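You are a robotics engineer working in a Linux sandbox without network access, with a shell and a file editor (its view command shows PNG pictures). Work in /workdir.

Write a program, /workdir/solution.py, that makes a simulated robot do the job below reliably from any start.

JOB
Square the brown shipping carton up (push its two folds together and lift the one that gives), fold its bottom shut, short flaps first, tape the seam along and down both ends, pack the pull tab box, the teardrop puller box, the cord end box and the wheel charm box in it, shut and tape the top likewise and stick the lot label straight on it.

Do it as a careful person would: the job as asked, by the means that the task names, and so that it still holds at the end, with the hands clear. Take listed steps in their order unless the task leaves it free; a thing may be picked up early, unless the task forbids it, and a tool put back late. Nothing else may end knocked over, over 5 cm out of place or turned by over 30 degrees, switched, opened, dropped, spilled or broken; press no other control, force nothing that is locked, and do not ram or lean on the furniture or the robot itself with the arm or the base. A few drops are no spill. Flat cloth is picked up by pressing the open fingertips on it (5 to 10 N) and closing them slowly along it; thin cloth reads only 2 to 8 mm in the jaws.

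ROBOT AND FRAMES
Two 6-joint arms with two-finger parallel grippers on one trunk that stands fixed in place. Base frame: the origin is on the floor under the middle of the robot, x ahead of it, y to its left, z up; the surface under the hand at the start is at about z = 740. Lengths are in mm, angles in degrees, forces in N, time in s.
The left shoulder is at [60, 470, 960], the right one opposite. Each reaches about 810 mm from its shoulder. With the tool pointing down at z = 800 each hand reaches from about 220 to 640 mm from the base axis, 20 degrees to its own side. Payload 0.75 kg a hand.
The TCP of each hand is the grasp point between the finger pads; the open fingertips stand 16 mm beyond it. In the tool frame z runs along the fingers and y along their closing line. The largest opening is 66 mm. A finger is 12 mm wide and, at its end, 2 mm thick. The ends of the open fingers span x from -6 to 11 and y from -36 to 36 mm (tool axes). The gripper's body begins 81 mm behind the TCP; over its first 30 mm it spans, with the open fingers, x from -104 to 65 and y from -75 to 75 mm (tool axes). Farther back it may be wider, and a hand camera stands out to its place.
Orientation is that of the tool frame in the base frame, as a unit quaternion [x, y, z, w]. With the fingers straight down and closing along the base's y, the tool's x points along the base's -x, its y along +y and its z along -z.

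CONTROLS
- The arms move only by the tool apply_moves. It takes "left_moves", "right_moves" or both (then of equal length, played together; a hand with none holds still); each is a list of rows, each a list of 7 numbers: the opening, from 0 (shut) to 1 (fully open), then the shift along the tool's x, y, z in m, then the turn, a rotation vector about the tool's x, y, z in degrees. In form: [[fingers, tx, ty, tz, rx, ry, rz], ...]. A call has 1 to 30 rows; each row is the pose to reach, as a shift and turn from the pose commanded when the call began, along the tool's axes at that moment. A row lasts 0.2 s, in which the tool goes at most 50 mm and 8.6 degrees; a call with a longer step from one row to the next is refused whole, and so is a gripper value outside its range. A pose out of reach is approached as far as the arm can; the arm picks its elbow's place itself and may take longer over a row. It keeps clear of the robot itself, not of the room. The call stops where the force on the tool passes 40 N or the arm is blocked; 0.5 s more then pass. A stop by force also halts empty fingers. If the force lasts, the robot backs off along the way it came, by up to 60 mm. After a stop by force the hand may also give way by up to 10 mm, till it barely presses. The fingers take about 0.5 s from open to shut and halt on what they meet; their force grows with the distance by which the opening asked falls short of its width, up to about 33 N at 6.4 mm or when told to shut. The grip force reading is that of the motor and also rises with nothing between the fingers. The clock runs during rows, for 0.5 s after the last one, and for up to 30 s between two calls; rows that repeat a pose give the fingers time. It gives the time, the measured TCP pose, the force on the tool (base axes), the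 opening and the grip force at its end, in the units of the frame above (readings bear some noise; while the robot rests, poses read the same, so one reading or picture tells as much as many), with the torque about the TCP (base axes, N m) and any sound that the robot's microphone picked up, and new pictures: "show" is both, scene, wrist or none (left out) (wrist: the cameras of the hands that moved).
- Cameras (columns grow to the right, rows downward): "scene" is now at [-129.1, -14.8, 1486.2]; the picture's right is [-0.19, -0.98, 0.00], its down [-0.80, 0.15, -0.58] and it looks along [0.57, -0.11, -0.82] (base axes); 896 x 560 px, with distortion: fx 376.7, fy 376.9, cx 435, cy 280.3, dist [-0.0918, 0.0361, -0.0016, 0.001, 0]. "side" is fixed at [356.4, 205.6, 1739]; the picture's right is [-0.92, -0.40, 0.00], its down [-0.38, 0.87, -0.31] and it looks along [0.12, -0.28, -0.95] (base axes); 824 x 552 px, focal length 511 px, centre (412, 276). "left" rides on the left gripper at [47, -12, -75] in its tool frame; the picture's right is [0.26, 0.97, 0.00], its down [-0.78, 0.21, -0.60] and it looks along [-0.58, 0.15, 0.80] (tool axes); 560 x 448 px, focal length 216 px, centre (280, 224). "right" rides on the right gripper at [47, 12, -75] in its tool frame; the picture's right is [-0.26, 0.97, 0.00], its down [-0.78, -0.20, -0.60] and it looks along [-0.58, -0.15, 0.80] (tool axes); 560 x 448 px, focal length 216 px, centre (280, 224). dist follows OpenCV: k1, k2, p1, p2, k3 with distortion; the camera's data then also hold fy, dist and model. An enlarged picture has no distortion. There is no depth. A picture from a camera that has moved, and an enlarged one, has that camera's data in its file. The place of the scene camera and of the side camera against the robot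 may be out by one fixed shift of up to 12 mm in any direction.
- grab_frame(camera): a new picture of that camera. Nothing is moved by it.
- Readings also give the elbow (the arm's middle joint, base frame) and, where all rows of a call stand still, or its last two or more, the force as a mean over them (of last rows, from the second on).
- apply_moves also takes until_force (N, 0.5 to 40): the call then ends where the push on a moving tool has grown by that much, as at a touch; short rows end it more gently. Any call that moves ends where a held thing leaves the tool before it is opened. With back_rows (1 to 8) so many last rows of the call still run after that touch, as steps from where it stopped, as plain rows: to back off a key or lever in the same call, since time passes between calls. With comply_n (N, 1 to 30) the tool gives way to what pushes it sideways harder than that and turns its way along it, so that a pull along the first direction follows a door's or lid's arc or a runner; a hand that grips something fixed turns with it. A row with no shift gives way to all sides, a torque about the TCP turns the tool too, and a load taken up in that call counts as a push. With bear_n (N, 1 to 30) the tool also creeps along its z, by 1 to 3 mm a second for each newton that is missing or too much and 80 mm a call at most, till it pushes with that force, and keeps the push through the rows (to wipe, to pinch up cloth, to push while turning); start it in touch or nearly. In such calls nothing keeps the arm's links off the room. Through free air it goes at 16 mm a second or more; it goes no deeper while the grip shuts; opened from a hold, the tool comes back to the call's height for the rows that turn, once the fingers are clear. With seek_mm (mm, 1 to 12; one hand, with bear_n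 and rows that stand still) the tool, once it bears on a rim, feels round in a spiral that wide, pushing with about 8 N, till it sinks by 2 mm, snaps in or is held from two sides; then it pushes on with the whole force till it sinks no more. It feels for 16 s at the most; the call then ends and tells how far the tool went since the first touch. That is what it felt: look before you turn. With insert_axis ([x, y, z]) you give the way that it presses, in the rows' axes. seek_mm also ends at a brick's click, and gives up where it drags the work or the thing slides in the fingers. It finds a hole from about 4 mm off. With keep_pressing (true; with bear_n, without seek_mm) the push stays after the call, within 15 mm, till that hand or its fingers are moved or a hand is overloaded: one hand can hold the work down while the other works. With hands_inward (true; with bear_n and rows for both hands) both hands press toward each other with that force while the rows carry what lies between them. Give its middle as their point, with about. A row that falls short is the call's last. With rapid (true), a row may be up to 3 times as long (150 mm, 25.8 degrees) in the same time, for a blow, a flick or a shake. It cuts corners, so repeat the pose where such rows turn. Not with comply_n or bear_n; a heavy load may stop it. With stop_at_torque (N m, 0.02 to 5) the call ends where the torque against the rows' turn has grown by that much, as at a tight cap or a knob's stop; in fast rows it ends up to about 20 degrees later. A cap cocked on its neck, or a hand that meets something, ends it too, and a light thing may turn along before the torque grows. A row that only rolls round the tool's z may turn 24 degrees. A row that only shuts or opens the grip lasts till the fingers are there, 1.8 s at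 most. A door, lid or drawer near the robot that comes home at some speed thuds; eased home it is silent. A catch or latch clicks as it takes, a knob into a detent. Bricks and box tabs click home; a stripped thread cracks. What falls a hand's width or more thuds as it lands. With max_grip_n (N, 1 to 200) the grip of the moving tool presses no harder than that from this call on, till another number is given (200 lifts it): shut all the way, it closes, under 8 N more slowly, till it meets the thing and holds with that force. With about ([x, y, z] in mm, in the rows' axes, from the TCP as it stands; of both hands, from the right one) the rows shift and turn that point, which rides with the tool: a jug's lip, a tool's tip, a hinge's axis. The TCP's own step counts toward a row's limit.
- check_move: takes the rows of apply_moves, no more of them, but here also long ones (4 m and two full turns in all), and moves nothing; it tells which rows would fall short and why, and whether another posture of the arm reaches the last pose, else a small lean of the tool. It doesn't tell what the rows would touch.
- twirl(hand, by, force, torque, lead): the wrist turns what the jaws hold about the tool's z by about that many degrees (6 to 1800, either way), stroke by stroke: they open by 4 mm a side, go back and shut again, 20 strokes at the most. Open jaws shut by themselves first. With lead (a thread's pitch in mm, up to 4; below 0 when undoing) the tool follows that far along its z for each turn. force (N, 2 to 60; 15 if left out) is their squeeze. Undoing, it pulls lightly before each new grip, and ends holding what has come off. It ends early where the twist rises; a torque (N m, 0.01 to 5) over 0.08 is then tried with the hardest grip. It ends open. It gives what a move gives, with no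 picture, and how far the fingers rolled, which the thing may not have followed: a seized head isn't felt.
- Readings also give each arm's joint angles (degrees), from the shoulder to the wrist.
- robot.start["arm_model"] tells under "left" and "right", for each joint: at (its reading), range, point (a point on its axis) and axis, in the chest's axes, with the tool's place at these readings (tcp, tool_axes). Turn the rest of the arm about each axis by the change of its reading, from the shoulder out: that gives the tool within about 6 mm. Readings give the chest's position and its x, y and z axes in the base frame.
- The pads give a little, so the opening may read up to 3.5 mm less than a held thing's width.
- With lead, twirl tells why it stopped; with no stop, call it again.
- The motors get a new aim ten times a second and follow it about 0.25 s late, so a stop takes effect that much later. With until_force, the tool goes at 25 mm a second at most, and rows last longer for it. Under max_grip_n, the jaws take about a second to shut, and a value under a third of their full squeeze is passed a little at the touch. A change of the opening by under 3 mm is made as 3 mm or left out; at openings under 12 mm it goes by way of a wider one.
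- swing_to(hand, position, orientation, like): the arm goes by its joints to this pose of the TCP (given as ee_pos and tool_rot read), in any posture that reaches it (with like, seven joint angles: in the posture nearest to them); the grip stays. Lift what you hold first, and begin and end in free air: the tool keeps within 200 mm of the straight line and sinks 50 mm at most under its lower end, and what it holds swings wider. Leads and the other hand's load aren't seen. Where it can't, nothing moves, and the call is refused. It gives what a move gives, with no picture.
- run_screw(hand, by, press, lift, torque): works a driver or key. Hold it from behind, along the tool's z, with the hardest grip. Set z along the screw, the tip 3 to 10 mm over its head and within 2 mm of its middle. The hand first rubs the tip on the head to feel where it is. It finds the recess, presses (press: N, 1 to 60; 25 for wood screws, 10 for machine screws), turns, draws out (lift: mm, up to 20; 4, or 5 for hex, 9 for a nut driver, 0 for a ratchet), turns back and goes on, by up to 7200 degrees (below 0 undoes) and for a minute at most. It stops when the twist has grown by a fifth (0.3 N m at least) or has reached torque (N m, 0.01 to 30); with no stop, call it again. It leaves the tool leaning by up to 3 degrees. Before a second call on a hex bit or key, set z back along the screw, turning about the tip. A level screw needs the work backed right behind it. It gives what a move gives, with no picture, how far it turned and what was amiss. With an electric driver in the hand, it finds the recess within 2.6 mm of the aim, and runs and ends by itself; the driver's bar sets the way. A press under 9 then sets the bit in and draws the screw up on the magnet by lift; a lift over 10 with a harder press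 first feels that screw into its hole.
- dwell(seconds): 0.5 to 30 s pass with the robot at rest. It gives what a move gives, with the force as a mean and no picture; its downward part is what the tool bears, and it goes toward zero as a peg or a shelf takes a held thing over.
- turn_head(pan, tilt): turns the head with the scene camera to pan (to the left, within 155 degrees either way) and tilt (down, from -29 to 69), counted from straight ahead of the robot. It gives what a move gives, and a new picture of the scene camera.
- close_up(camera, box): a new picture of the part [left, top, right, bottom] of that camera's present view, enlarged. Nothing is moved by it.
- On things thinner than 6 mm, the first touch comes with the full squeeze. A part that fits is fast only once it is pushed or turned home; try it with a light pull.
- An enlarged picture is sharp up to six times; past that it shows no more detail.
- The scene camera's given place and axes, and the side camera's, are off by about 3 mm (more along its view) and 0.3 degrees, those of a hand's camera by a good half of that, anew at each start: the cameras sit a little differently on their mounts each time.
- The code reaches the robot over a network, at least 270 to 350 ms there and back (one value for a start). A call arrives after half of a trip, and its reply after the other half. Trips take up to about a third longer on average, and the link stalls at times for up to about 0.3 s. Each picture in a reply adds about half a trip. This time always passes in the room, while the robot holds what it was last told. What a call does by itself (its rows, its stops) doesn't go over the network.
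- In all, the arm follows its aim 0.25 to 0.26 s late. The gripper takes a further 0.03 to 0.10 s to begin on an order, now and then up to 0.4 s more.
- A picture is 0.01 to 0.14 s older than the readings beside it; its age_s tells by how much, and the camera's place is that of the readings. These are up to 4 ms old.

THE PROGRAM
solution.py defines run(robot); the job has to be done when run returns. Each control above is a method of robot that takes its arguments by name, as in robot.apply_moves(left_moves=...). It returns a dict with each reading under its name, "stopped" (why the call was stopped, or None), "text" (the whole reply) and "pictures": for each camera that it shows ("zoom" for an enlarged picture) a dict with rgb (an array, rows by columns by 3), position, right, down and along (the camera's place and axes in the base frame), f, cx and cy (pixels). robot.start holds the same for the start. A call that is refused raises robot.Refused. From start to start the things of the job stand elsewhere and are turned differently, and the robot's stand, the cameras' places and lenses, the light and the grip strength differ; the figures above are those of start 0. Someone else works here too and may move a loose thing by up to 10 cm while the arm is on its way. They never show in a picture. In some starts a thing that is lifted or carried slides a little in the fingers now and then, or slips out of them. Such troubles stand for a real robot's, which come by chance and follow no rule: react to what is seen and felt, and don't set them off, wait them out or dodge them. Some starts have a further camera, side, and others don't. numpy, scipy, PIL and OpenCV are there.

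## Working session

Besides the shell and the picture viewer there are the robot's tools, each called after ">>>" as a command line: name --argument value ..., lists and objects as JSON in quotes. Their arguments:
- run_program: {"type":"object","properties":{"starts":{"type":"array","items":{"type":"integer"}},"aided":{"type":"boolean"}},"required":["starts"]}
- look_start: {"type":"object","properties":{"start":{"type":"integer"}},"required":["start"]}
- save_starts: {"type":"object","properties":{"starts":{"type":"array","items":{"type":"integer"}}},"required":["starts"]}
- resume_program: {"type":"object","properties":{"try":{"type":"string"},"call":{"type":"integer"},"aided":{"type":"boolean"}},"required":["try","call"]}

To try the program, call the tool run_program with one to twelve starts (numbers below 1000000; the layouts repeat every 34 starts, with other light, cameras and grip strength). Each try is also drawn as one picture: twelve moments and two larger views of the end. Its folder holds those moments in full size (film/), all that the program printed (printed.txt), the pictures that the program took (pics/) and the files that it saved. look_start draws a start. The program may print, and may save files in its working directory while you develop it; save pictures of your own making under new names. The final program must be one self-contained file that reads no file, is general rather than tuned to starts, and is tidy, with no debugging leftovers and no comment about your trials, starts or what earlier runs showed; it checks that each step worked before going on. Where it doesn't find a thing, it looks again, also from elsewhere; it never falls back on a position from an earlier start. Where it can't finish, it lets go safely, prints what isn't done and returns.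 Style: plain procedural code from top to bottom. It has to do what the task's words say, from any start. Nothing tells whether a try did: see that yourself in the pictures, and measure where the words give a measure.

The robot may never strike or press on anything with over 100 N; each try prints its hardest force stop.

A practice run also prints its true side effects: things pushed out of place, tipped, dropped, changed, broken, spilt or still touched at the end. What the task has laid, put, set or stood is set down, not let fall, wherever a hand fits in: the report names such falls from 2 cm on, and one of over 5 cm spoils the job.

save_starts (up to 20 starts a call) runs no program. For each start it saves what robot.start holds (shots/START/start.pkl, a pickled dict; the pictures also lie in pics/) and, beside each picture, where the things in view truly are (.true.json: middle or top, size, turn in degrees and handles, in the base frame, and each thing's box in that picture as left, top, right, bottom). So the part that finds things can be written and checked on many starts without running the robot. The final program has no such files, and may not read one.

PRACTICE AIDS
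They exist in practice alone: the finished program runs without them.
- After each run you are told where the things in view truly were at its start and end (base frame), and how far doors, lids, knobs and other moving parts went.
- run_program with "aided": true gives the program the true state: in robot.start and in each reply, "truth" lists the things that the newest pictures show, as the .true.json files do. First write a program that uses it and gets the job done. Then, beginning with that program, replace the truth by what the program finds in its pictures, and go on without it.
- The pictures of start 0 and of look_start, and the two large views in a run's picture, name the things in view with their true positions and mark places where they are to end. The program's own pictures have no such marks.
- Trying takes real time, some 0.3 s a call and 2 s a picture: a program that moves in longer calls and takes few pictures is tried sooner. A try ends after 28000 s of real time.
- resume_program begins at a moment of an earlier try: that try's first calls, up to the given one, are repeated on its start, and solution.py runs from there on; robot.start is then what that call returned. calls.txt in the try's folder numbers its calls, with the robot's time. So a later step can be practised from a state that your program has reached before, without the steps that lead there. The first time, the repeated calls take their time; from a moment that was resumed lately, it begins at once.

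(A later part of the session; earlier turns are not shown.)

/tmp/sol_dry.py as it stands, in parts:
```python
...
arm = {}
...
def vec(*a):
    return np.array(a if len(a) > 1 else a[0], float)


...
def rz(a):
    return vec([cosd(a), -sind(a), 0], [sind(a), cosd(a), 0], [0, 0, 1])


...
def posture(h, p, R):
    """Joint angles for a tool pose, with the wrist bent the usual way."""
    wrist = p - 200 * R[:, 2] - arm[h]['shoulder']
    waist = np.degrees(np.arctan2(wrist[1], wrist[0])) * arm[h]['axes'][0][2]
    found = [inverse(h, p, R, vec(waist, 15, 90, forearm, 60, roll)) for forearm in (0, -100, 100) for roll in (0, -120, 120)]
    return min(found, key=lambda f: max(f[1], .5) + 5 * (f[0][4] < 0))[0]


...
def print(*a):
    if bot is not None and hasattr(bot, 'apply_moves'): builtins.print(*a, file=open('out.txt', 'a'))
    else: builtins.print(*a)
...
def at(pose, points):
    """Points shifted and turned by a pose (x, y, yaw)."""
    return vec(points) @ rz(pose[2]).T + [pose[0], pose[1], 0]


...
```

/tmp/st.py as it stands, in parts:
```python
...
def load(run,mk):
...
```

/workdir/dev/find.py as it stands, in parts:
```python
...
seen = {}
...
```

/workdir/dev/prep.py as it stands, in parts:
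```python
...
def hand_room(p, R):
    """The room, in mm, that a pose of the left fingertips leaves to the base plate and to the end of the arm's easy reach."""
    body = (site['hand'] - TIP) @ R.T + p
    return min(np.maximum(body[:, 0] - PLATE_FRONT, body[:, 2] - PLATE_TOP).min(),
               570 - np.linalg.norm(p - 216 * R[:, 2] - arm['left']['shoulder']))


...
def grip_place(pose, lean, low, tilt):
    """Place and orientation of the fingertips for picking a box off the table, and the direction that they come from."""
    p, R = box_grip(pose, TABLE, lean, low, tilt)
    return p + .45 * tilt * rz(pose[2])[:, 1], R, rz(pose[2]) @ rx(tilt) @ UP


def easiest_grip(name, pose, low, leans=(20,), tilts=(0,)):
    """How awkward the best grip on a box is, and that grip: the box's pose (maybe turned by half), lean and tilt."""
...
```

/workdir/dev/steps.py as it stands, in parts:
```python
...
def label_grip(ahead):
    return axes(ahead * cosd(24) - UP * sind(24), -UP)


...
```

```bash
cd /workdir && cat dev/find.py | sed -n 1,290p; cat /tmp/st.py; cat dev/ed.py; cat r.sh; cat dev/tail.py
```

```text
# ---------------------------------------------------------------- finding things

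BOXES = {'pull tab box': 'yellow', 'teardrop puller box': 'green', 'cord end box': None, 'wheel charm box': 'red'}
BOX_HEIGHT, LABEL_LEVEL = 34, 815
RESTS = {'left': vec(240, 520, 1040), 'right': vec(240, -520, 1040)}

# The flat carton: x across its folds, y to the left; its upper layer bulges a little.
FLAT_CARTON = [np.column_stack([part[:, :2], np.interp(part[:, 1], [-260, -40, 110], [751.2, 752, 744.2])]) for part in (
    block((-45.5, 45.5), (-260.7, -40, 110.5), [0]), block((-117.2, 117.2), (-257.3, -40, 106), [0]),
    block((-120.7, 120.7), (-257.3, -43), [0]))] + [block((-120.7, 120.7), (-107, 106), [743.6])]

# The red parts of the tape gun, x from its handle to its roller.
GUN_HUB, GUN_HANDLE = disc(37.5, 9, 36.5, [793]), block((-150, -22), (-28.3, -8.6), (754, 781))

seen = {}
site = {}


def square(near, reach):
    return block((near[0] - reach, near[0] + reach), (near[1] - reach, near[1] + reach), (TABLE, TABLE + 60))


def upper_side(yaw):
    return (yaw + 90) % 180 - 90


def card(view, parts):
    """The pixels of bare card, without the table's tint beside it."""
    mask = hue(view, 'card') & (view['warm'] < .62)
    inside = mask & cover(view, parts)
    return mask & (view['brown'] > .55 * np.median(view['brown'][inside])) if inside.any() else mask


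def outline_pose(view, mask, parts_at, guess, spread):
    """The pose that puts the silhouette of parts_at(pose) on the mask's edge, and the share of the edge that agrees."""
    edge = rim(view, mask, parts_at(guess))
    if len(edge) < 30:
        return guess, 0
    pose = fit(lambda x: gaps(view, edge, parts_at(x)), guess, spread)
    return pose, np.mean(np.abs(gaps(view, edge, parts_at(pose))) < 2.5)


def shifted(pose, x, y):
    return vec(*at(pose, [x, y, 0])[:2], pose[2])


def spot_flat_carton(view, near, reach):
    solid = morph(morph(hue(view, 'card') & (view['warm'] < .62), cv2.MORPH_CLOSE, 5), cv2.MORPH_OPEN, view['f'] / 25)
    guesses = [shifted((x, y, upper_side(yaw + 90)), 0, 75) for x, y, yaw, length, width in patches(view, solid, TABLE + 8)
               if 320 < length < 470 and 200 < width < 330]
    for guess in guesses + [near] * (len(near) == 3):
        mask = card(view, placed(guess, FLAT_CARTON))
        pose, share = outline_pose(view, mask, lambda x: placed(x, FLAT_CARTON), guess, [50, 50, 20])
        if share > .5:
            return pose


def spot_gun(view, near, reach):
    red = hue(view, 'red')
    found = patches(view, red, TABLE + 45)
    guesses = [shifted((*hub[:2], np.degrees(np.arctan2(*(hub - handle)[1::-1])) - 12), -38, -9)
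               for hub in found if 55 < hub[4] <= hub[3] < 100
               for handle in found if 90 < handle[3] < 190 and handle[4] < 65 and 100 < np.linalg.norm(handle[:2] - hub[:2]) < 165]
    for guess in guesses + [near] * (len(near) == 3):
        pose, share = outline_pose(view, red, lambda x: placed(x, [GUN_HUB, GUN_HANDLE]), guess, [30, 30, 15])
        if share > .5:
            return pose


def spot_rectangle(view, size, z, near, reach, yaws):
    pose, clear = bright_rectangle(view, view['white'], size, z, near, reach, 2, yaws)
    if clear > .4:
        pose, clear = bright_rectangle(view, view['white'], size, z, pose, 5, .5, pose[2] + np.arange(-4, 4.1, .5))
        return pose if clear > .4 else None


def spot_label(view, near, reach):
    return spot_rectangle(view, (114, 76), LABEL_LEVEL, near, reach, range(-60, 61, 4))


def spot_print(view, near):
    """The pose of the two lines of print on a box, which show from close by."""
    light = overhead(view, view['light'], near, TABLE + BOX_HEIGHT, 70, .5)
    ink = light < .72 * cv2.morphologyEx(light, cv2.MORPH_CLOSE, np.ones((9, 9)))
    _, parts, sizes, _ = cv2.connectedComponentsWithStats(ink.astype(np.uint8))
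    letters = ((sizes[:, 2:4].max(1) < 60) & (sizes[:, 2:4].min(1) > 1))[parts]
    for line in outlines(cv2.morphologyEx(letters.astype(np.uint8), cv2.MORPH_CLOSE, np.ones((25, 25)))):
        centre, sides, yaw = cv2.minAreaRect(np.float32(line / 2 - 70))
        if 61 < max(sides) < 72 and 22.5 < min(sides) < 28 and np.hypot(*centre) < 25:
            return shifted(near, *centre) + [0, 0, upper_side(yaw + 90 * (sides[0] < sides[1]))]


def spot_box(view, near, reach, colour):
    """A coloured box is told by its colour and placed by its label; the white one by its top, its label or its print."""
    if colour:
        tries = [((77, 39), patch, 24) for patch in patches(view, hue(view, colour), TABLE + 22)
                 if 70 < patch[3] < 140 and (15 if view['camera'] in arm else 40) < patch[4] < 110]
    else:
        tries = [((90, 52), near, reach), ((77, 39), near, reach)]
        coloured = [cv2.convexHull(line) for other in filter(None, BOXES.values()) for line in outlines(hue(view, other))]
        cv2.fillPoly(view['white'], [hull for hull in coloured if len(view['white']) ** 2 / 4 > cv2.contourArea(hull)], 3.5)
        stroke = 4 * view['f'] / np.linalg.norm(vec(*near[:2], TABLE) - view['position'])
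        view['white'] = cv2.morphologyEx(view['white'], cv2.MORPH_CLOSE, np.ones((int(stroke) | 1,) * 2))
    for size, place, reach in tries:
        pose = spot_rectangle(view, size, TABLE + BOX_HEIGHT, place, reach, range(0, 180, 4))
        if pose is not None:
            return pose
    if not colour and len(near) == 3:
        return spot_print(view, near)


# For each thing: how to spot it, its radius, and the middle and reach of the part of the table where it belongs.
THINGS = {'flat carton': (spot_flat_carton, 290, (450, -150), 200), 'tape gun': (spot_gun, 190, (480, -500), 200),
          'label': (spot_label, 80, (600, 120), 240),
          **{name: (partial(spot_box, colour=colour), 65, (420, 200), 300) for name, colour in BOXES.items()}}


def rest(*hands):
    """Takes these hands up and aside, out of the scene camera's view."""
    hands = [h for h in hands if np.linalg.norm(aim(h) - RESTS[h]) > 30]
    if hands:
        move(**{h: [to(vec(*aim(h)[:2], max(aim(h)[2], 1000)))] for h in hands})
        move(**{h: via(h, RESTS[h], DOWN) for h in hands})
    for h in hands:
        if np.linalg.norm(lag(h)) > 7:
            note('healed', h, lag(h))
            restart(h)


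def gaze(h, p, target, roll=0):
    """Way points that take a hand to p with its camera on the target."""
    return via(h, p, axes(target - p, np.cross(UP, p - arm[h]['shoulder'])) @ rz(roll) @ ry(22)) + [to()]


def glance(name, camera, near):
    """The pose of a thing in a close view of the place near, or None."""
    spot, radius = THINGS[name][:2]
    return None if near is None else spot(look(camera, square(near, radius), 10), near, 16)


def find(name, hand=None):
    """The pose (x, y, yaw) of a thing on the table: where it was, elsewhere, with the arms out of the way, or from a hand."""
    spot, radius, home, reach = THINGS[name]
    free = [h for h in HANDS if not arm[h]['holds'] and not arm[h]['push'].any()]

    def still(camera):
        pose = glance(name, camera, seen.get(name))
        return pose if pose is not None and moved(seen[name], pose) < (45 if camera in arm and BOXES.get(name) else 15) else None

    def anywhere(camera):
        return glance(name, camera, spot(look(camera, square(home, reach + radius / 2), 0), home, reach))

    def sightings():
        yield from map(still, [hand, 'scene'] if hand else ['scene'])
        note('search', name)
        rest(*free)
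        yield still('scene')
        yield anywhere('scene')
        for h in sorted(free, key=lambda h: abs(RESTS[h][1] - home[1])):
            go(h, gaze(h, (RESTS[h] + vec(*home, 1060)) / 2, vec(*home, TABLE)))
            pose = anywhere(h)
            rest(h)
            yield pose

    for pose in sightings():
        if pose is not None:
            seen[name] = pose
            return pose
    raise Trouble(f'the {name} was not found')


def moved(was, now):
    """About how far, in mm, a thing has moved between two poses."""
    return np.hypot(np.linalg.norm(now[:2] - was[:2]), upper_side(now[2] - was[2]))


def hover(name, h, place_over, g=1):
    """Takes a hand to place_over(pose of a thing), until the thing is seen to stay there. Gives its pose."""
    pose, stayed = find(name), False
    for _ in range(4):
        p, R = place_over(pose)
        level = max(aim(h)[2], p[2] + 40)
        go(h, to(vec(*aim(h)[:2], level)))
        go(h, via(h, vec(*p[:2], min(level, max(p[2] + 40, 950))), R, g) + [to(p), to()])
        if not stayed:
            was, pose = pose, find(name, h)
            stayed = moved(was, pose) < 12
        if stayed and np.linalg.norm(aim(h) - p) < 1:
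            return pose
    raise Trouble(f'the {name} does not stay in its place')


def see_carton(parts_at, spread, *guesses):
    """The opened carton's pose and shape from its silhouette: near one of the guesses, or else all round the best."""
    view = look('scene', np.vstack([part for guess in guesses for part in parts_at(guess)]), 120)
    mask = hue(view, 'card')
    edge = rim(view, mask, [part for guess in guesses for part in parts_at(guess)])

    def fitted(start):
        near = edge[np.abs(gaps(view, edge, parts_at(start))) < 30]
        shape = fit(lambda x: gaps(view, near, parts_at(x)), start, spread, (12, 8, 6, 4, 3, 2, 2, 1.5, 1.5, 1.5))
        whole = len(outlines(cover(view, parts_at(start)))[0]) / 4
        return np.sum(np.abs(gaps(view, edge, parts_at(shape))) < 2.5) / whole, shape, start

    support, shape, guess = max(map(fitted, guesses), key=lambda found: found[0])
    if support < .5:
        others = [fitted(guess + np.r_[shift, 0]) for shift in block(*[range(-80, 81, 40)] * 2, (-18, 0, 18))]
        support, shape, _ = max([(support + .1, shape, guess)] + others, key=lambda found: found[0])
    noteview('carton', view, mask, parts_at(shape), shape, support, guess)
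    require(support > .4, 'the carton does not look as it should')
    return shape


def table_edges():
    """The x of the table's front edge and the y of its left edge."""
    view = look('scene', block((170, 750), (-400, 620), [TABLE]), 0)
    top = overhead(view, np.log(view['light']), (450, 150, 0), TABLE, 450, 3)
    ahead = np.percentile(top[:210, :140], 85, axis=0)
    front = 3 * np.flatnonzero((ahead < np.median(ahead[-30:]) - .4) | (np.arange(140) < 73))[-1] + 3
    bare = overhead(view, (view['warm'] < .3) & (view['light'] > 55), (450, 150, 0), TABLE, 450, 3)
    return front, 310 + 3 * np.r_[bare[204:274, front // 3 + 20:front // 3 + 110].mean(1) < .4, True].argmax()


# ---------------------------------------------------------------- calibration

# Places and rolls from which each hand's camera views the flat carton.
VIEWS = {'left': [(280, 70, 990, 20), (380, 30, 940, 30), (440, 30, 940, 50), (460, 80, 930, -40), (340, 170, 910, -50),
                  (410, 100, 990, -130), (450, 30, 1020, -160)],
         'right': [(280, -480, 950, -40), (440, -340, 1010, -110), (330, -300, 990, -110), (370, -260, 970, -30),
                   (400, -340, 920, 60), (410, -280, 930, 90), (380, -360, 980, 140)]}

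# Unknowns: the carton's pose; each camera's shift and turn on its mount; each arm's joint offsets and shift.
UNKNOWNS = {'scene': slice(3, 9), 'left': slice(9, 24), 'right': slice(24, 39)}
SPREADS = np.r_[[50] * 3, [7] * 3, [.3] * 3, ([1.7] * 3 + [.17] * 3 + [3] * 6 + [6] * 3) * 2]


def sighting(camera, pose):
    """The flat carton's edge in a new picture, and the arm's readings with it."""
    parts = placed(pose, FLAT_CARTON)
    view = look(camera, at(pose, block((-122, 122), (-260, 110), [TABLE + 6])), 50)
    shot = dict(camera=camera, f=view['f'], centre=view['centre'], edge=rim(view, card(view, parts), parts))
    if camera in arm:
        shot.update(read=arm[camera]['read'], q=vec(latest[camera + '_joint angles'])[JOINTS])
    return shot


def sighting_gaps(shots, x):
    parts, each = placed(x[:3], FLAT_CARTON), []
    for shot in shots:
        camera, error = shot['camera'], x[UNKNOWNS[shot['camera']]]
        p, R = np.zeros(3), np.eye(3)
        if camera in arm:
            (p0, R0, _, _), (p1, R1, _, _) = forward(camera, shot['q']), forward(camera, shot['q'] + error[6:12])
            p, R = shot['read'][0] + p1 - p0 + error[12:], R1 @ R0.T @ shot['read'][1]
        view = dict(shot, position=p + R @ (eyes[camera]['position'] + error[:3]), axes=R @ rot(error[3:6]) @ eyes[camera]['axes'])
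        each.append(gaps(view, shot['edge'], parts))
    return each


def calibrate():
    """Brings both arms and all cameras into one frame by viewing the flat carton from many sides."""
    for _ in range(3):
        pose = find('flat carton')
        shots = [sighting('scene', pose)]
        for places in zip(*VIEWS.values()):
            move(*[gaze(h, vec(place[:3]), at(pose, [0, -75, TABLE]), place[3]) for h, place in zip(HANDS, places)])
            shots += [sighting(h, pose) for h in HANDS]
        rest(*HANDS)
        if moved(pose, find('flat carton')) > 2:
            continue
        shots = [shot for shot in shots if len(shot['edge']) > 30]
        x = fit(lambda x: np.concatenate(sighting_gaps(shots, x)), np.r_[pose, np.zeros(36)], SPREADS,
                (20, 12, 12, 8, 6, 4, 3, 2, 2, 1.5) + (1,) * 10)
        good = [shot['camera'] for shot, gap in zip(shots, sighting_gaps(shots, x)) if np.median(np.abs(gap)) < 1.5]
        note('calibrated', x, [np.median(np.abs(gap)) for gap in sighting_gaps(shots, x)])
        if 'scene' in good and all(good.count(h) >= 5 for h in HANDS):
            break
    else:
        raise Trouble('the arms and cameras could not be calibrated')
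    for camera, eye in eyes.items():
        error = x[UNKNOWNS[camera]]
        eye.update(position=eye['position'] + error[:3], axes=rot(error[3:6]) @ eye['axes'])
        if camera in arm:
            arm[camera].update(offset=error[6:12], shift=error[12:])
    take_readings(dict(latest))
    for h in HANDS:
        restart(h)
    seen['flat carton'] = x[:3]
import sys,glob,json,pickle,zlib,base64
sys.path.insert(0,'/workdir')
import numpy as np
import solution as S
def load(run,mk):
    d=sorted(glob.glob(f'/workdir/runs/{run}*'),key=len)[0]
    L=[l for l in open(d+'/marks.txt') if l.split()[0]==mk]
    if not L: return None
    st=pickle.loads(zlib.decompress(base64.b64decode(json.loads(L[-1].split(' ',1)[1])['blob'])))
    for k in ('arm','eyes','seen','site','carton','gun'):
        getattr(S,k).clear(); getattr(S,k).update(st[k])
    S.latest['time']=0
    return st
"""ed.py helper: sub(file, old, new)"""
def sub(f,old,new,n=1):
    p=f'/workdir/dev/{f}.py'; s=open(p).read()
    assert s.count(old)>=1 and (n==0 or s.count(old)==n),(f,s.count(old),old[:60])
    open(p,'w').write(s.replace(old,new))
def redef(f,name,new):
    import re
    p=f'/workdir/dev/{f}.py'; s=open(p).read()
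    m=re.search(r'^def '+name+r'\(.*?(?=^\S|\Z)',s[:],re.S|re.M); a=m.start()
    m2=re.search(r'^\S',s[s.index('\n',a):],re.M); b=len(s) if not m2 else s.index('\n',a)+m2.start()
    open(p,'w').write(s[:a]+(new.strip('\n')+'\n'+('\n\n' if b<len(s) else '') if new else '')+s[b:])
#!/bin/bash
# r.sh [UNTIL=stage] run:mark ... : build solution.py for resumes at these marks; prints the call numbers
cd /workdir
python3 - "$@" > dev/_state.py <<'P'
import sys,glob,json
S=[]
for a in sys.argv[1:]:
    if '=' in a: print('%s=%r'%tuple(a.split('='))); continue
    run,mk=a.split(':'); d=sorted(glob.glob(f'/workdir/runs/{run}*'),key=len)[0]
    L=[l for l in open(d+'/marks.txt') if l.split()[0]==mk][-1]; st=json.loads(L.split(' ',1)[1]); S.append(st)
    print(d.split('/')[-1],[l.strip() for l in open(d+'/calls.txt') if 'dwell' in l and abs(float(l.split()[1])-st['time'])<.6],file=sys.stderr)
print('STATES=%r'%S)
P
./b.sh _state vision find steps prep main tail


# ---- dev overrides
class Done(BaseException): pass
_attempt,_ready,_run,_park=attempt,get_ready,run,park_boxes
def attempt(*a,**k):
    if SKIP[0] is None: return _attempt(*a,**k)
def get_ready(robot):
    if 'STATES' in globals():
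        resume(robot)
        if stage('park'): park_boxes()
    else:
        MEM.update(side='side' in robot.start['pictures'], aided='truth' in robot.start); _ready(robot)
def trace(trouble):
    builtins.print('TROUBLE', str(trouble)[:90], [f'{f.name}:{f.lineno}' for f in traceback.extract_tb(trouble.__traceback__)][2:8])
    print('TROUBLE', repr(trouble), [f'{f.name}:{f.lineno}' for f in traceback.extract_tb(trouble.__traceback__)])
    if DRY: raise trouble
def run(robot):
    try: _run(robot)
    except Done: pass
```

```bash
cd /workdir && ls runs | tail -30; grep -n -i -E "out of reach" runs/106*/log.txt | cut -c1-420 | head -12; sed -n 1,171p dev/dbg.py | cut -c1-200 | grep -n "def " 
```

```text
102_start84
102_start85
102_start86
102_start87
103_start77
104_start83
105_start77
105_start88
105_start89
105_start90
105_start91
105_start92
105_start93
105_start94
105_start95
105_start96
105_start97
105_start98
106_start100
106_start101
106_start102
106_start103
106_start104
106_start105
106_start106
106_start107
106_start108
106_start92
106_start98
106_start99
9:def print(*a):
12:def rep(h, tag='', J=0):
15:def dproj(c, P):
21:def dsave(p, name):
24:def snap(cam, name, P=None, size=300):
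31:def tru(*names, cams=('scene', 'side')):
39:def angs(tag='', cams=('side',)):
42:def flat_truth():
47:def resume(robot):
55:def mark(name):
60:def stage(name):
69:def others(cams=('side','scene')):
73:def gun_true(zguess):
81:def gun_calib():
85:def carton_true():
90:def carton_pose(show=True):
104:def take_readings(reply):
109:def command_for(h,p,R,push):
114:def kframe(show=True):
119:def expect(c,X,Z):
123:def check(tag):
132:def see():
134:def note(*a): print(f"[{latest['time']:.0f}]",*[np.round(x,1) if isinstance(x,(float,np.floating)) else np.round(vec(x),1) if isinstance(x,(list,tuple)) else x for x in a])
136:def noteview(tag,view,mask,parts,pose,share,guess=None):
142:def keepview(name,view):
144:def flat_report(tag,goal=None):
148:def box_report(tag,name,*poses):
155:def gun_report():
160:def label_report(tag):
166:def send(rows,*a,**o):
```

```bash
cd /workdir && sed -n 95,171p dev/dbg.py | cut -c1-330; grep -n -i "reach" runs/106_start100/{out,log,printed,calls}.txt runs/106_start108/{out,log,printed}.txt | cut -c1-400 | head -12; cat dev/vision.py | sed -n 1,60p
```

```text
    for n,l in loc.items():
        if 'C '+n in T: A.append(l); B.append(T['C '+n]['pivot'])
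    for n,l in {'C':(0,-76,0),'C back wall':(0,77,0),'C left wall':(-112,0,0),'C right wall':(112,0,0)}.items():
        if n in T: A.append(l); B.append(T[n]['centre'])
    if len(A)<3 or np.linalg.matrix_rank(vec(A)-A[0],5)<2: return vec(*carton['centre'][:2],0),rz(carton['yaw']+90)
    A=vec(A)*[-1,1,1];B=vec(B); r,e=Rotation.align_vectors(B-B.mean(0),A-A.mean(0)); F=r.as_matrix(); c=B.mean(0)-F@A.mean(0)
    if show: builtins.print('   carton',c,'X',np.round(F[:,0],2).tolist(),'Z',np.round(F[:,2],2).tolist(),f'n{len(A)} e{e/len(A)**.5:.1f}',' '.join(f"{''.join(w[0] for w in n.split()[1:])}={t['now']:.0f}" for n, t in sorted(T.items()) if 'now' in t and abs(t['now']) > 1.5),file=open('out.txt','a'))
    return c,F
_take=take_readings
def take_readings(reply):
    for l in reply.get('text','').split('\n'):
        if l and not l.startswith(('time:','left_','right_','chest','head','left joints allow','right joints allow','picture','truth')) and 'stops so far' not in l: print('   >>',l[:260])
    return _take(reply)
_command_for=command_for
def command_for(h,p,R,push):
    r=_command_for(h,p,R,push); q=arm[h]['q']; lo,hi=arm[h]['range']
    if (q[2]<30 or (q-lo).min()<3 or (hi-q).min()<3) and latest['time']!=WARN[0]: WARN[0]=latest['time']; print('   !! limit',h,p,q)
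    return r

def kframe(show=True):
    """work frame of the standing carton: s along the seam (leftward), c across (away), z true height"""
    c,F=carton_pose(show); s=F[:,0]*np.sign(F[1,0]); s=unit([s[0],s[1],0]); K=np.column_stack([s,np.cross(s,UP),UP])
    return K,(lambda *v: vec(c[0],c[1],0)+K@vec(*v))
DRY=False; EXPECT=None
def expect(c,X,Z):
    global EXPECT
    EXPECT=vec(c),np.column_stack([unit(X),np.cross(unit(Z),unit(X)),unit(Z)])
AIDED=[True]
def check(tag):
    if DRY or not MEM['aided']: return
    MEM['side']=False; c,F=carton_pose(False); K=np.column_stack([carton['s'],carton['c'],UP]); sx=F[:,0]*np.sign(F[:,0]@carton['s'])
    d=K.T@(c-carton['centre']); fl=' '.join(f"{''.join(w[0] for w in n.split()[1:])}={t['now']:.0f}" for n, t in sorted(T.items()) if 'now' in t and abs(t['now']) > 1.5 and n.split()[1:]!=['back','wall'])
    x=''
    if arm['right']['load']>2 and 'red tape gun' in T:
        g,G=gun_true(-arm['right']['facing'][:,2]); x=f"roller {K.T@(g+G@ROLLER-vec(c[0],c[1],0))} a {np.degrees(np.arctan2(-G[2,0],-G[:,0]@K[:,0])):.0f}"
    print(f"{tag:9s} t={latest['time']:.0f} d {d} yaw {np.degrees(np.arctan2(-sx[0],sx[1]))-carton['yaw']:.1f} tilt {np.degrees(np.arccos(np.abs(F[2]).max())):.0f} {fl} | L {K.T@(point('left')-aim('left'))} R {K.T@(point('right')-aim('right'))}",x)
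MARKS=()
def see():
    c,F=carton_pose(False); sx=F[:,0]*np.sign(F[1,0]); return stand_at(c,np.degrees(np.arctan2(-sx[0],sx[1])))
def note(*a): print(f"[{latest['time']:.0f}]",*[np.round(x,1) if isinstance(x,(float,np.floating)) else np.round(vec(x),1) if isinstance(x,(list,tuple)) else x for x in a])
NV=[0]
def noteview(tag,view,mask,parts,pose,share,guess=None):
    if tag=='carton' and MEM.get('aided'): tru(); view['truth']=dict(T,guess=guess,pose=pose,parts=parts)
    NV[0]+=1; name=f'{tag}{NV[0]:02d}'; note(name,pose,'share %.2f'%share); im=view['rgb'].copy(); e=rim(view,mask,parts)
    if len(e):
        for p,g in zip(e,gaps(view,e,parts)): cv2.circle(im,tuple(map(int,p)),2,(0,255,0) if abs(g)<2.5 else (255,0,255) if g>0 else (0,0,255),-1)
    Image.fromarray(im).save(name+'.png'); keepview(name,view)
def keepview(name,view):
    import pickle; pickle.dump({**{k:view[k] for k in('camera','position','axes','f','centre')},'png':cv2.imencode('.png',view['rgb'])[1],'truth':dict(view.get('truth',{}))},open(name+'.pkl','wb'))
def flat_report(tag,goal=None):
    if DRY or not MEM['aided']: return
    tru(cams=('scene',)); t=T.get('C'); w=T['C left wall']['now'] if 'C left wall' in T else 180-T['C back wall']['now'] if 'C back wall' in T else None
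    note(tag,'true',t and (t['centre'],t['yaw']+90,t.get('tilt')).__repr__(),'wall',w,'goal',goal,'L',point('left')-aim('left'),'R',point('right')-aim('right'))
def box_report(tag,name,*poses):
    if DRY or not MEM['aided']: return
    tru(cams=('left','scene')); t=T.get(name); a=arm['left']
    if not t: return note(tag,name,'unseen')
    x=[vec(*(p[:2]-t['centre'][:2]),upper_side(p[2]-t['yaw'])) for p in poses]
    if a['holds']: x+=['in hand',a['facing'].T@(vec(t['centre'])-point('left')),'tilt',t.get('tilt'),'w',a['width']]
    note(tag,name[:5],*x)
def gun_report():
    if DRY or not MEM['aided']: return
    a=arm['right']; tru(cams=('scene','right'))
    if 'red tape gun' not in T: return
    c,G=gun_true(-a['facing'][:,2]); note('  gun true roller',a['facing'].T@(c+G@ROLLER-a['at']),'rot',rotvec(a['facing'].T@G@DOWN),'seen',in_hand(ROLLER_ON_GUN,gun['slip']))
def label_report(tag):
    if DRY or not MEM['aided']: return
    tru(cams=('scene','left')); K=np.column_stack([carton['s'],carton['c'],UP]); t=T.get('lot label')
    if t: note(tag,K.T@(vec(t['centre'])-carton['centre']),'yaw',upper_side(t['yaw']-carton['yaw']),t['tilt'],t['foot_top_z'],'w',arm['left']['width'])
import traceback
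_send=send
def send(rows,*a,**o):
    w=' '.join(f'{f.name}:{f.lineno}' for f in traceback.extract_stack() if f.filename==send.__code__.co_filename and f.name not in('run','job','both','go','move','send','attempt','<module>'))
    try: return _send(rows,*a,**o)
    finally:
        if not DRY: open('log.txt','a').write(f"{latest['time']:.0f} {w} "+' | '.join(f"{h[0]} {aim(h).round()} e{point(h)-aim(h)} r{rotvec(arm[h]['facing']@arm[h]['R'].T).round()} F{arm[h]['force'].round()} w{arm[h]['width']} q{arm[h]['angles'].round()}" for h in rows).replace('. ',' ').replace('.]',']').replace('  ',' ').repla
# ---- end of aids
runs/106_start100/out.txt:159:   >> left hand out of reach, approached as far as the arm can: row 4 (row 4: joint 6 at its end (1 is at the shoulder); short by 6.0 mm and 0.0 degrees)
runs/106_start100/out.txt:160:Trying again, as a pose was out of reach.
runs/106_start108/out.txt:94:   >> left hand out of reach, approached as far as the arm can: row 3 (row 3: the arm would meet the robot's body; short by 9.0 mm and 0.0 degrees)
runs/106_start108/out.txt:95:Trying again, as a pose was out of reach.
runs/106_start108/out.txt:101:   >> left hand out of reach, approached as far as the arm can: row 1 (row 1: the arm would meet the robot's body; short by 5.0 mm and 0.0 degrees)
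runs/106_start108/out.txt:102:Trying again, as a pose was out of reach.
runs/106_start108/out.txt:106:   >> left hand out of reach, approached as far as the arm can: row 1 (row 1: the arm would meet the robot's body; short by 5.0 mm and 0.0 degrees)
runs/106_start108/out.txt:107:Trying again, as a pose was out of reach.
runs/106_start108/out.txt:111:   >> left hand out of reach, approached as far as the arm can: row 1 (row 1: the arm would meet the robot's body; short by 4.0 mm and 0.0 degrees)
runs/106_start108/out.txt:112:TROUBLE Trouble('a pose was out of reach') ['run:2291', 'attempt:2320', 'attempt:1736', 'pack_box:1573', 'park_box:2059', 'take_box:1977', 'go:323', 'move:319', 'send:548', 'send:280', 'require:371']
runs/106_start108/out.txt:113:Stopped, as a pose was out of reach. Not done: pack the boxes, shut its top, tape its top, stick the label on.
runs/106_start108/printed.txt:1:TROUBLE a pose was out of reach ['attempt:1736', 'pack_box:1573', 'park_box:2059', 'take_box:1977', 'go:323', 'move:319']


# ---------------------------------------------------------------- pictures

eyes = {}


def mount_eye(camera, picture):
    """Notes a camera's lens and its place: on its hand, or in the base frame for the scene camera."""
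    p, R = arm[camera]['read'] if camera in arm else (np.zeros(3), np.eye(3))
    eyes[camera] = dict(camera=camera, position=R.T @ (vec(picture['position']) - p), f=picture['f'],
                        axes=R.T @ np.column_stack([picture[k] for k in ('right', 'down', 'along')]),
                        centre=vec(picture['cx'], picture['cy']), size=vec(picture['rgb'].shape[1::-1]))


def project(view, points):
    local = (vec(points) - view['position']) @ view['axes']
    return local[:, :2] / np.maximum(local[:, 2:], 20) * view['f'] + view['centre']


def sample(view, image, points):
    """What an image of this view holds where these points show."""
    columns, rows = np.clip(project(view, points).astype(int), 0, vec(image.shape[::-1]).astype(int) - 1).T
    return image[rows, columns]


def cast(view, pixels, z):
    """Where the lines of sight through these pixels meet the level z."""
    rays = np.column_stack([(pixels - view['centre']) / view['f'], np.ones(len(pixels))]) @ view['axes'].T
    return view['position'] + rays * ((z - view['position'][2]) / np.minimum(rays[:, 2], -.01))[:, None]


def look(camera, points, margin=25):
    """An enlarged picture round these points (margin in mm), with its hues and the camera's true pose."""
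    view = dict(eyes[camera])
    if camera in arm:
        p, R = arm[camera]['at'], arm[camera]['facing']
        view.update(position=p + R @ view['position'], axes=R @ view['axes'])
    pixels = project(view, points)
    margin *= view['f'] / np.linalg.norm(np.mean(points, 0) - view['position'])
    box = np.r_[np.clip(pixels.min(0) - margin, 0, view['size'] - 40), np.clip(pixels.max(0) + margin, 40, view['size'])]
    return develop(view, bot.close_up(camera=camera, box=[int(v) for v in box])['pictures']['zoom'])


def develop(view, picture):
    rgb = cv2.GaussianBlur(picture['rgb'].astype(np.float32), (0, 0), 1) + 4
    r, g, b = np.moveaxis(rgb, 2, 0)
    view.update(f=picture['f'], centre=vec(picture['cx'], picture['cy']), red=np.log(r / g), warm=np.log(g / b),
                light=rgb.mean(2), brown=r - b, white=np.log(b))
    view['rgb'] = picture['rgb']  # dbg
    return view


def hue(view, name):
    """The pixels that show card (taped or not), or one of the plain colours."""
    red, warm, light = view['red'], view['warm'], view['light']
    return {'card': (red > .04) & (red < .6) & (warm > .2) & (red < warm + .05) & (light > 35),
            'orange': (red > .2) & (warm > .62) & (red < warm - .2),
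            'yellow': (red > -.08) & (red < .27) & (warm > .72),
            'green': (red < -.4) & (warm > .2),
```

```bash
cd /workdir && grep -H "out of reach, appr" runs/{099,100,102,105,106}_*/out.txt | sed 's/hand out of reach, approached as far as the arm can//; s/runs.//; s/.out.txt//' | cut -c1-170; cat > /tmp/q1.py <<'E'
from st import *
import glob,json
print('label roll')
for run in sorted(glob.glob('/workdir/runs/10[0256]_*')):
    r=run.split('/')[-1]
    try: st=load(r,'square')
    except Exception as e: continue
    if not st: continue
    pose=S.seen['label']; a=S.arm['left']; a['contact']=S.PAD
    out=[]
    for back,up,yaw in ((1,0,0),(31,50,0),(51,90,0),(51,120,0),(51,175,0),(51,90,-8),(51,120,-16),(51,160,-28)):
        p=S.at(pose,[-51-back,0,815+up]); R=S.label_grip(S.rz(pose[2]+yaw)[:,0])
        q=S.posture('left',p-R@S.PAD,R); out.append(int(q[5]-a['offset'][5]))
    print(r,pose.round(),out,(q-a['offset']).round())
E
cd /tmp && python3 q1.py | sort -k6 | awk '{print}' | cut -c1-150 | head -50
```

```text
099_start55:   >> right : row 5 (row 5: joint 4 at its end (1 is at the shoulder); short by 16.0 mm and 6.0 degrees)
099_start55:   >> right : row 5 (row 5: joint 4 at its end (1 is at the shoulder); short by 16.0 mm and 5.0 degrees)
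099_start55:   >> right : row 4 (row 4: joint 4 at its end (1 is at the shoulder); short by 9.0 mm and 3.0 degrees)
099_start57:   >> left : row 16 (row 16: the arm would meet the robot's body; short by 7.0 mm and 0.0 degrees)
099_start57:   >> left : row 6 (row 6: the arm would meet the robot's body; short by 8.0 mm and 0.0 degrees)
099_start57:   >> left : row 6 (row 6: the arm would meet the robot's body; short by 9.0 mm and 0.0 degrees)
099_start57:   >> left : row 6 (row 6: the arm would meet the robot's body; short by 7.0 mm and 0.0 degrees)
105_start96:   >> right : row 5 (row 5: joint 4 at its end (1 is at the shoulder); short by 17.0 mm and 6.0 degrees)
106_start100:   >> left : row 4 (row 4: joint 6 at its end (1 is at the shoulder); short by 6.0 mm and 0.0 degrees)
106_start108:   >> left : row 3 (row 3: the arm would meet the robot's body; short by 9.0 mm and 0.0 degrees)
106_start108:   >> left : row 1 (row 1: the arm would meet the robot's body; short by 5.0 mm and 0.0 degrees)
106_start108:   >> left : row 1 (row 1: the arm would meet the robot's body; short by 5.0 mm and 0.0 degrees)
106_start108:   >> left : row 1 (row 1: the arm would meet the robot's body; short by 4.0 mm and 0.0 degrees)
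label roll
102_start77 [603. 214.   0.] [-115, -121, -128, -135, -150, -121, -118, -94] [  31.    6.  124. -170.   18.  -95.]
105_start77 [603. 213.   0.] [-115, -121, -128, -135, -150, -121, -118, -95] [  31.    7.  124. -170.   18.  -95.]
102_start80 [644. 170. -11.] [-117, -121, -128, -136, -155, -114, -99, -49] [ 25.  14. 112. 134.  18. -49.]
105_start92 [598. 174.  -8.] [-118, -123, -130, -138, -154, -121, -113, -76] [ 32.   7. 122. 157.  15. -77.]
106_start92 [597. 174.  -8.] [-118, -123, -130, -138, -155, -121, -114, -77] [ 32.   7. 122. 158.  15. -77.]
100_start72 [586. 165.   0.] [-121, -126, -133, -139, -152, -127, -126, -116] [  40.    9.  121. -144.   19. -116.]
105_start95 [598. 173.  -3.] [-122, -127, -134, -141, -155, -127, -124, -101] [  34.    8.  121. -165.   19. -101.]
106_start106 [585. 163.   0.] [-122, -128, -134, -141, -153, -128, -128, -119] [  40.    8.  121. -141.   20. -119.]
105_start97 [654. 215.   0.] [-124, -129, -135, -143, -158, -127, -121, -85] [ 26.  13. 114. 175.  13. -85.]
105_start96 [637.  73. -16.] [-125, -129, -135, -143, -161, -122, -107, -40] [ 35.  22. 100. 126.  11. -40.]
105_start89 [602.  57. -18.] [-126, -130, -136, -144, -161, -125, -114, -57] [ 38.  18. 106. 145.  12. -58.]
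100_start73 [555. 119.   0.] [-130, -135, -141, -147, -158, -136, -138, -136] [  47.   10.  117. -119.   25. -136.]
106_start107 [548. 115.   0.] [-130, -135, -141, -147, -158, -137, -138, -137] [  48.   10.  117. -117.   26. -137.]
102_start81 [652. 165.   0.] [-131, -135, -141, -147, -161, -134, -131, -110] [  31.   16.  109. -150.   14. -110.]
105_start93 [596.  82.  -6.] [-134, -138, -143, -149, -161, -137, -136, -126] [  44.   17.  107. -136.   13. -126.]
100_start67 [618. 103.  -4.] [-134, -138, -143, -149, -162, -137, -135, -121] [  40.   17.  107. -139.   12. -122.]
106_start101 [619.  99.  -4.] [-135, -139, -144, -150, -162, -138, -137, -124] [  40.   18.  106. -137.   12. -124.]
100_start71 [650. 164.   0.] [-135, -139, -144, -151, -164, -137, -135, -114] [  33.   16.  109. -153.   13. -115.]
100_start64 [597. 167.   6.] [-134, -139, -145, -151, -162, -140, -141, -139] [  43.   11.  116. -122.   22. -140.]
106_start105 [649. 162.   0.] [-135, -139, -145, -151, -164, -138, -135, -115] [  33.   17.  108. -152.   13. -115.]
105_start98 [600. 163.   6.] [-135, -140, -145, -151, -162, -140, -141, -139] [  43.   11.  115. -122.   21. -140.]
106_start98 [599. 163.   6.] [-135, -140, -145, -151, -162, -141, -142, -139] [  43.   11.  115. -122.   22. -140.]
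105_start94 [651. 111.  -0.] [-140, -142, -147, -153, -164, -141, -141, -133] [  37.   21.  101. -122.   13. -134.]
102_start82 [646. 114.   0.] [-139, -143, -147, -153, -165, -142, -142, -135] [  41.   21.  102. -130.   11. -135.]
102_start85 [600. 160.  11.] [-139, -143, -148, -153, -163, -144, -146, -148] [  46.   15.  112. -107.   27. -149.]
102_start83 [701. 156.   1.] [-143, -145, -150, -156, -169, -143, -141, -119] [  30.   24.   96. -143.    8. -120.]
100_start68 [640.  86.  -4.] [-144, -147, -151, -157, -169, -145, -144, -131] [  42.   22.  100. -142.    9. -131.]
105_start91 [600.  64.   0.] [-145, -147, -152, -157, -167, -147, -149, -150] [  49.   21.  101. -107.   20. -150.]
106_start102 [642.  81.  -4.] [-144, -147, -152, -158, -170, -146, -145, -133] [  43.   22.  100. -140.    9. -133.]
102_start78 [649. 112.   0.] [-146, -149, -153, -159, -170, -148, -148, -141] [  38.   21.  101. -122.   16. -142.]
102_start84 [645. 112.   0.] [-146, -149, -153, -159, -170, -148, -148, -143] [  41.   21.  102. -125.   11. -144.]
105_start90 [640. 100.  -1.] [-146, -149, -153, -159, -171, -148, -148, -142] [  41.   21.  101. -125.   10. -142.]
100_start74 [552.  14.   0.] [-149, -151, -155, -159, -168, -152, -154, -158] [  59.   24.   98.  -99.   27. -158.]
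105_start88 [599.  66.   0.] [-149, -151, -156, -161, -171, -152, -153, -154] [  50.   21.  102. -110.   21. -155.]
106_start108 [552.  13.   0.] [-149, -152, -155, -160, -168, -152, -154, -158] [  59.   23.   98.  -98.   27. -158.]
100_start70 [588.  98.  16.] [-149, -152, -156, -160, -167, -153, -155, -160] [  55.   23.   97.  -90.   41. -160.]
106_start104 [586.  95.  16.] [-150, -152, -156, -160, -167, -153, -155, -160] [  55.   24.   96.  -89.   41. -160.]
102_start87 [598.  34.   0.] [-151, -153, -156, -161, -170, -153, -154, -158] [  52.   25.   95. -100.   23. -159.]
102_start76 [601.  67.   4.] [-150, -153, -157, -161, -171, -153, -155, -158] [  51.   23.  100. -103.   24. -159.]
106_start99 [608.  62.  -0.] [-150, -153, -157, -162, -172, -153, -154, -155] [  48.   22.  100. -110.   22. -155.]
100_start65 [606.  62.   0.] [-151, -153, -157, -162, -172, -153, -155, -156] [  49.   22.  100. -108.   22. -157.]
100_start75 [575.  97.  14.] [-152, -155, -159, -163, -171, -156, -159, -163] [  57.   22.  100.  -94.   36. -163.]
102_start86 [589.  19.   8.] [-156, -157, -160, -164, -171, -157, -159, -164] [  57.   30.   86.  -85.   32. -164.]
102_start79 [631.  77.  10.] [-155, -157, -160, -164, -172, -157, -159, -164] [  50.   27.   91.  -90.   27. -164.]
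106_start103 [651. 119.  12.] [-155, -157, -160, -164, -173, -157, -159, -163] [  46.   26.   94.  -97.   26. -164.]
100_start69 [649. 116.  12.] [-155, -157, -160, -165, -173, -157, -159, -163] [  46.   26.   94.  -96.   26. -164.]
106_start100 [586.  41.   6.] [-157, -159, -162, -166, -174, -159, -161, -165] [  55.   25.   95.  -91.   31. -166.]
100_start66 [588.  40.   6.] [-157, -159, -162, -166, -174, -159, -161, -165] [  55.   26.   94.  -90.   30. -166.]
```

```bash
cd /workdir && cat > /tmp/q2.py <<'E'
from st import *
import glob,json
done=set()
for run in sorted(glob.glob('/workdir/runs/10[0256]_*')+glob.glob('/workdir/runs/099_*'),reverse=True):
    r=run.split('/')[-1]
    lay=int(r.split('start')[1])%34
    if lay in done: continue
    try: st=load(r,'park')
    except Exception as e: continue
    if not st: continue
    done.add(lay)
    S.arm['left']['contact']=S.TIP
    for n in S.BOXES:
        pose=S.seen[n]
        if pose[0]>330: continue
        c,way,lean,tilt=S.easiest_grip(n,pose,10,(20,35),(0,-10,10,-20,20))
        p,R,out=S.grip_place(way,lean,10,tilt)
        print(r,lay,n[:4],way.round(),int(c),lean,tilt,'room %.1f'%S.hand_room(p,R))
st=load('106_start108','packt')
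for pose in [(230,243,y) for y in (60,75,90,105,120)]+[(207,255,90)]:
    pose=S.vec(pose);n='teardrop puller box'
    c,way,lean,tilt=S.easiest_grip(n,pose,10,(20,35),(0,-10,10,-20,20))
    p,R,out=S.grip_place(way,lean,10,tilt)
    print(way.round(),int(c),lean,tilt,'room %.1f'%S.hand_room(p,R))
E
cd /tmp && python3 q2.py; sed -n 86,100p /workdir/runs/106_start108/out.txt | cut -c1-200; grep -n "take_box" /workdir/runs/106_start108/log.txt | tail -22 | head -8 | cut -c1-260
```

```text
106_start99 31 pull [301. -27. 260.] 30 20.0 0.0 room 41.3
106_start98 30 tear [312. 236. 294.] 95 20.0 -10.0 room 52.6
106_start108 6 pull [264. -33. 176.] 103 20.0 10.0 room 25.8
106_start108 6 tear [264.  88. 322.] 113 20.0 -10.0 room 5.9
106_start107 5 tear [301. 149. 286.] 66 20.0 -10.0 room 44.4
106_start106 4 pull [326. 115. 351.] 44 20.0 0.0 room 56.3
106_start104 2 pull [311.  70. 222.] 60 20.0 0.0 room 54.8
106_start100 32 tear [318.  98.   6.] 53 20.0 0.0 room 41.6
105_start95 27 pull [304. 131. 296.] 77 20.0 0.0 room 27.7
105_start95 27 tear [303. 275.  84.] 78 20.0 0.0 room 23.8
105_start93 25 pull [319.  -5. 334.] 31 20.0 0.0 room 49.9
105_start93 25 tear [307. 160.  18.] 59 20.0 0.0 room 37.0
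105_start91 23 pull [323.  35. 316.] 16 20.0 0.0 room 48.0
105_start91 23 tear [313. 152. 296.] 80 20.0 -10.0 room 53.2
105_start89 21 pull [311.  -8. 252.] 38 20.0 0.0 room 53.6
105_start89 21 tear [314. 147. 278.] 67 20.0 -10.0 room 61.7
105_start88 20 pull [329. -21. 358.] 43 20.0 0.0 room 38.2
105_start88 20 tear [317.  86. 294.] 51 20.0 0.0 room 41.2
105_start77 9 pull [322. 144. 323.] 70 20.0 10.0 room 40.5
105_start77 9 tear [301. 263.   4.] 81 20.0 10.0 room 27.8
102_start87 19 pull [325.  35. 219.] 58 20.0 0.0 room 65.0
102_start86 18 pull [315.  -8. 206.] 58 20.0 0.0 room 23.6
102_start86 18 tear [321. 122.  34.] 62 20.0 0.0 room 50.0
102_start84 16 tear [324. 155. 262.] 49 20.0 0.0 room 54.1
102_start76 8 pull [329.   3.   9.] 52 20.0 0.0 room 49.0
102_start76 8 tear [304. 159. 346.] 72 20.0 0.0 room 34.2
100_start75 7 pull [300.  47. 284.] 33 20.0 0.0 room 25.4
[230. 243. 240.] 88 20.0 -10.0 room 10.8
[230. 243. 255.] 84 20.0 -10.0 room 1.9
[230. 243. 270.] 85 20.0 -10.0 room 1.9
[230. 243. 285.] 106 20.0 -20.0 room 14.8
[230. 243. 300.] 115 20.0 -20.0 room 3.3
[207. 255. 270.] 99 20.0 -10.0 room 1.9
[734] carton25 [361.2  49.7  -3.4   2.2] share 1.05
[759] -- packt
[772] last look teard 62.3
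[774] search teardrop puller box
Trying again, as there is no room to grip the teardrop puller box.
[788] carton26 [359.9  50.3  -2.9   2.1] share 1.06
[810] carton27 [381.5 -92.   19.1   1.9] share 0.84
[828] last look teard 0.6
   >> left hand out of reach, approached as far as the arm can: row 3 (row 3: the arm would meet the robot's body; short by 9.0 mm and 0.0 degrees)
Trying again, as a pose was out of reach.
   >> stopped in row 1 (left hand): the force on the tool passed its limit at 40 N (the readings are from after the stop); the commanded pose is now the measured one
The hands were held up, as stopped in row 1 (left hand): the force on the tool passed its limit at 40 N (the readings are from after the stop); the commanded pose is now the measured one.
[844] search teardrop puller box
[860] search teardrop puller box
[870] search teardrop puller box
261:821 pack_box:1573 park_box:2059 take_box:1972 hover:908 l [319 59 980] e[-0.1 0.6 -0.3] r[0 0 -0] F[2 -4 -5] w65.9 q[47 6 133 141 44 -134]
262:826 pack_box:1573 park_box:2059 take_box:1972 hover:909 l [243 267 833] e[0 -0.2 0.2] r[-0 -0 -0] F[2 -1 5] w65.9 q[32 -1 139 32 44 -81]
263:828 pack_box:1573 park_box:2059 take_box:1977 l [233 242 790] e[0.2 0.9 0 ] r[0 -0 0] F[2 -2 4] w65.9 q[37 8 140 40 34 -86]
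264:832 pack_box:1573 park_box:2059 take_box:1984 l [230 243 772] e[-0.8 0.5 -0.8] r[0 0 -0] F[1 -1 3] w65.9 q[38 12 141 45 31 -91]
275:876 pack_box:1573 park_box:2059 take_box:1972 hover:904 find:890 sightings:885 l [330 360 1050] e[1 0.2 -0.2] r[0 -0 -0] F[-8 3 -5] w17.0 q[10 -12 104 17 91 -20]
276:878 pack_box:1573 park_box:2059 take_box:1972 hover:904 find:890 sightings:887 rest:847 l [330 360 1050] e[1.4 0.1 0.2] r[-0 -0 -0] F[-7 2 -3] w17.0 q[10 -12 103 17 91 -20]
277:882 pack_box:1573 park_box:2059 take_box:1972 hover:904 find:890 sightings:887 rest:848 l [240 520 1040] e[-0.5 0.3 0.2] r[-0 0 0] F[7 1 4] w17.0 q[-15 -33 120 -0 93 -15]
278:883 pack_box:1573 park_box:2059 take_box:1972 hover:908 l [240 520 1040] e[-0.9 0.3 -0.1] r[-0 0 0] F[8 1 4] w17.0 q[-15 -33 120 -0 93 -15]
```

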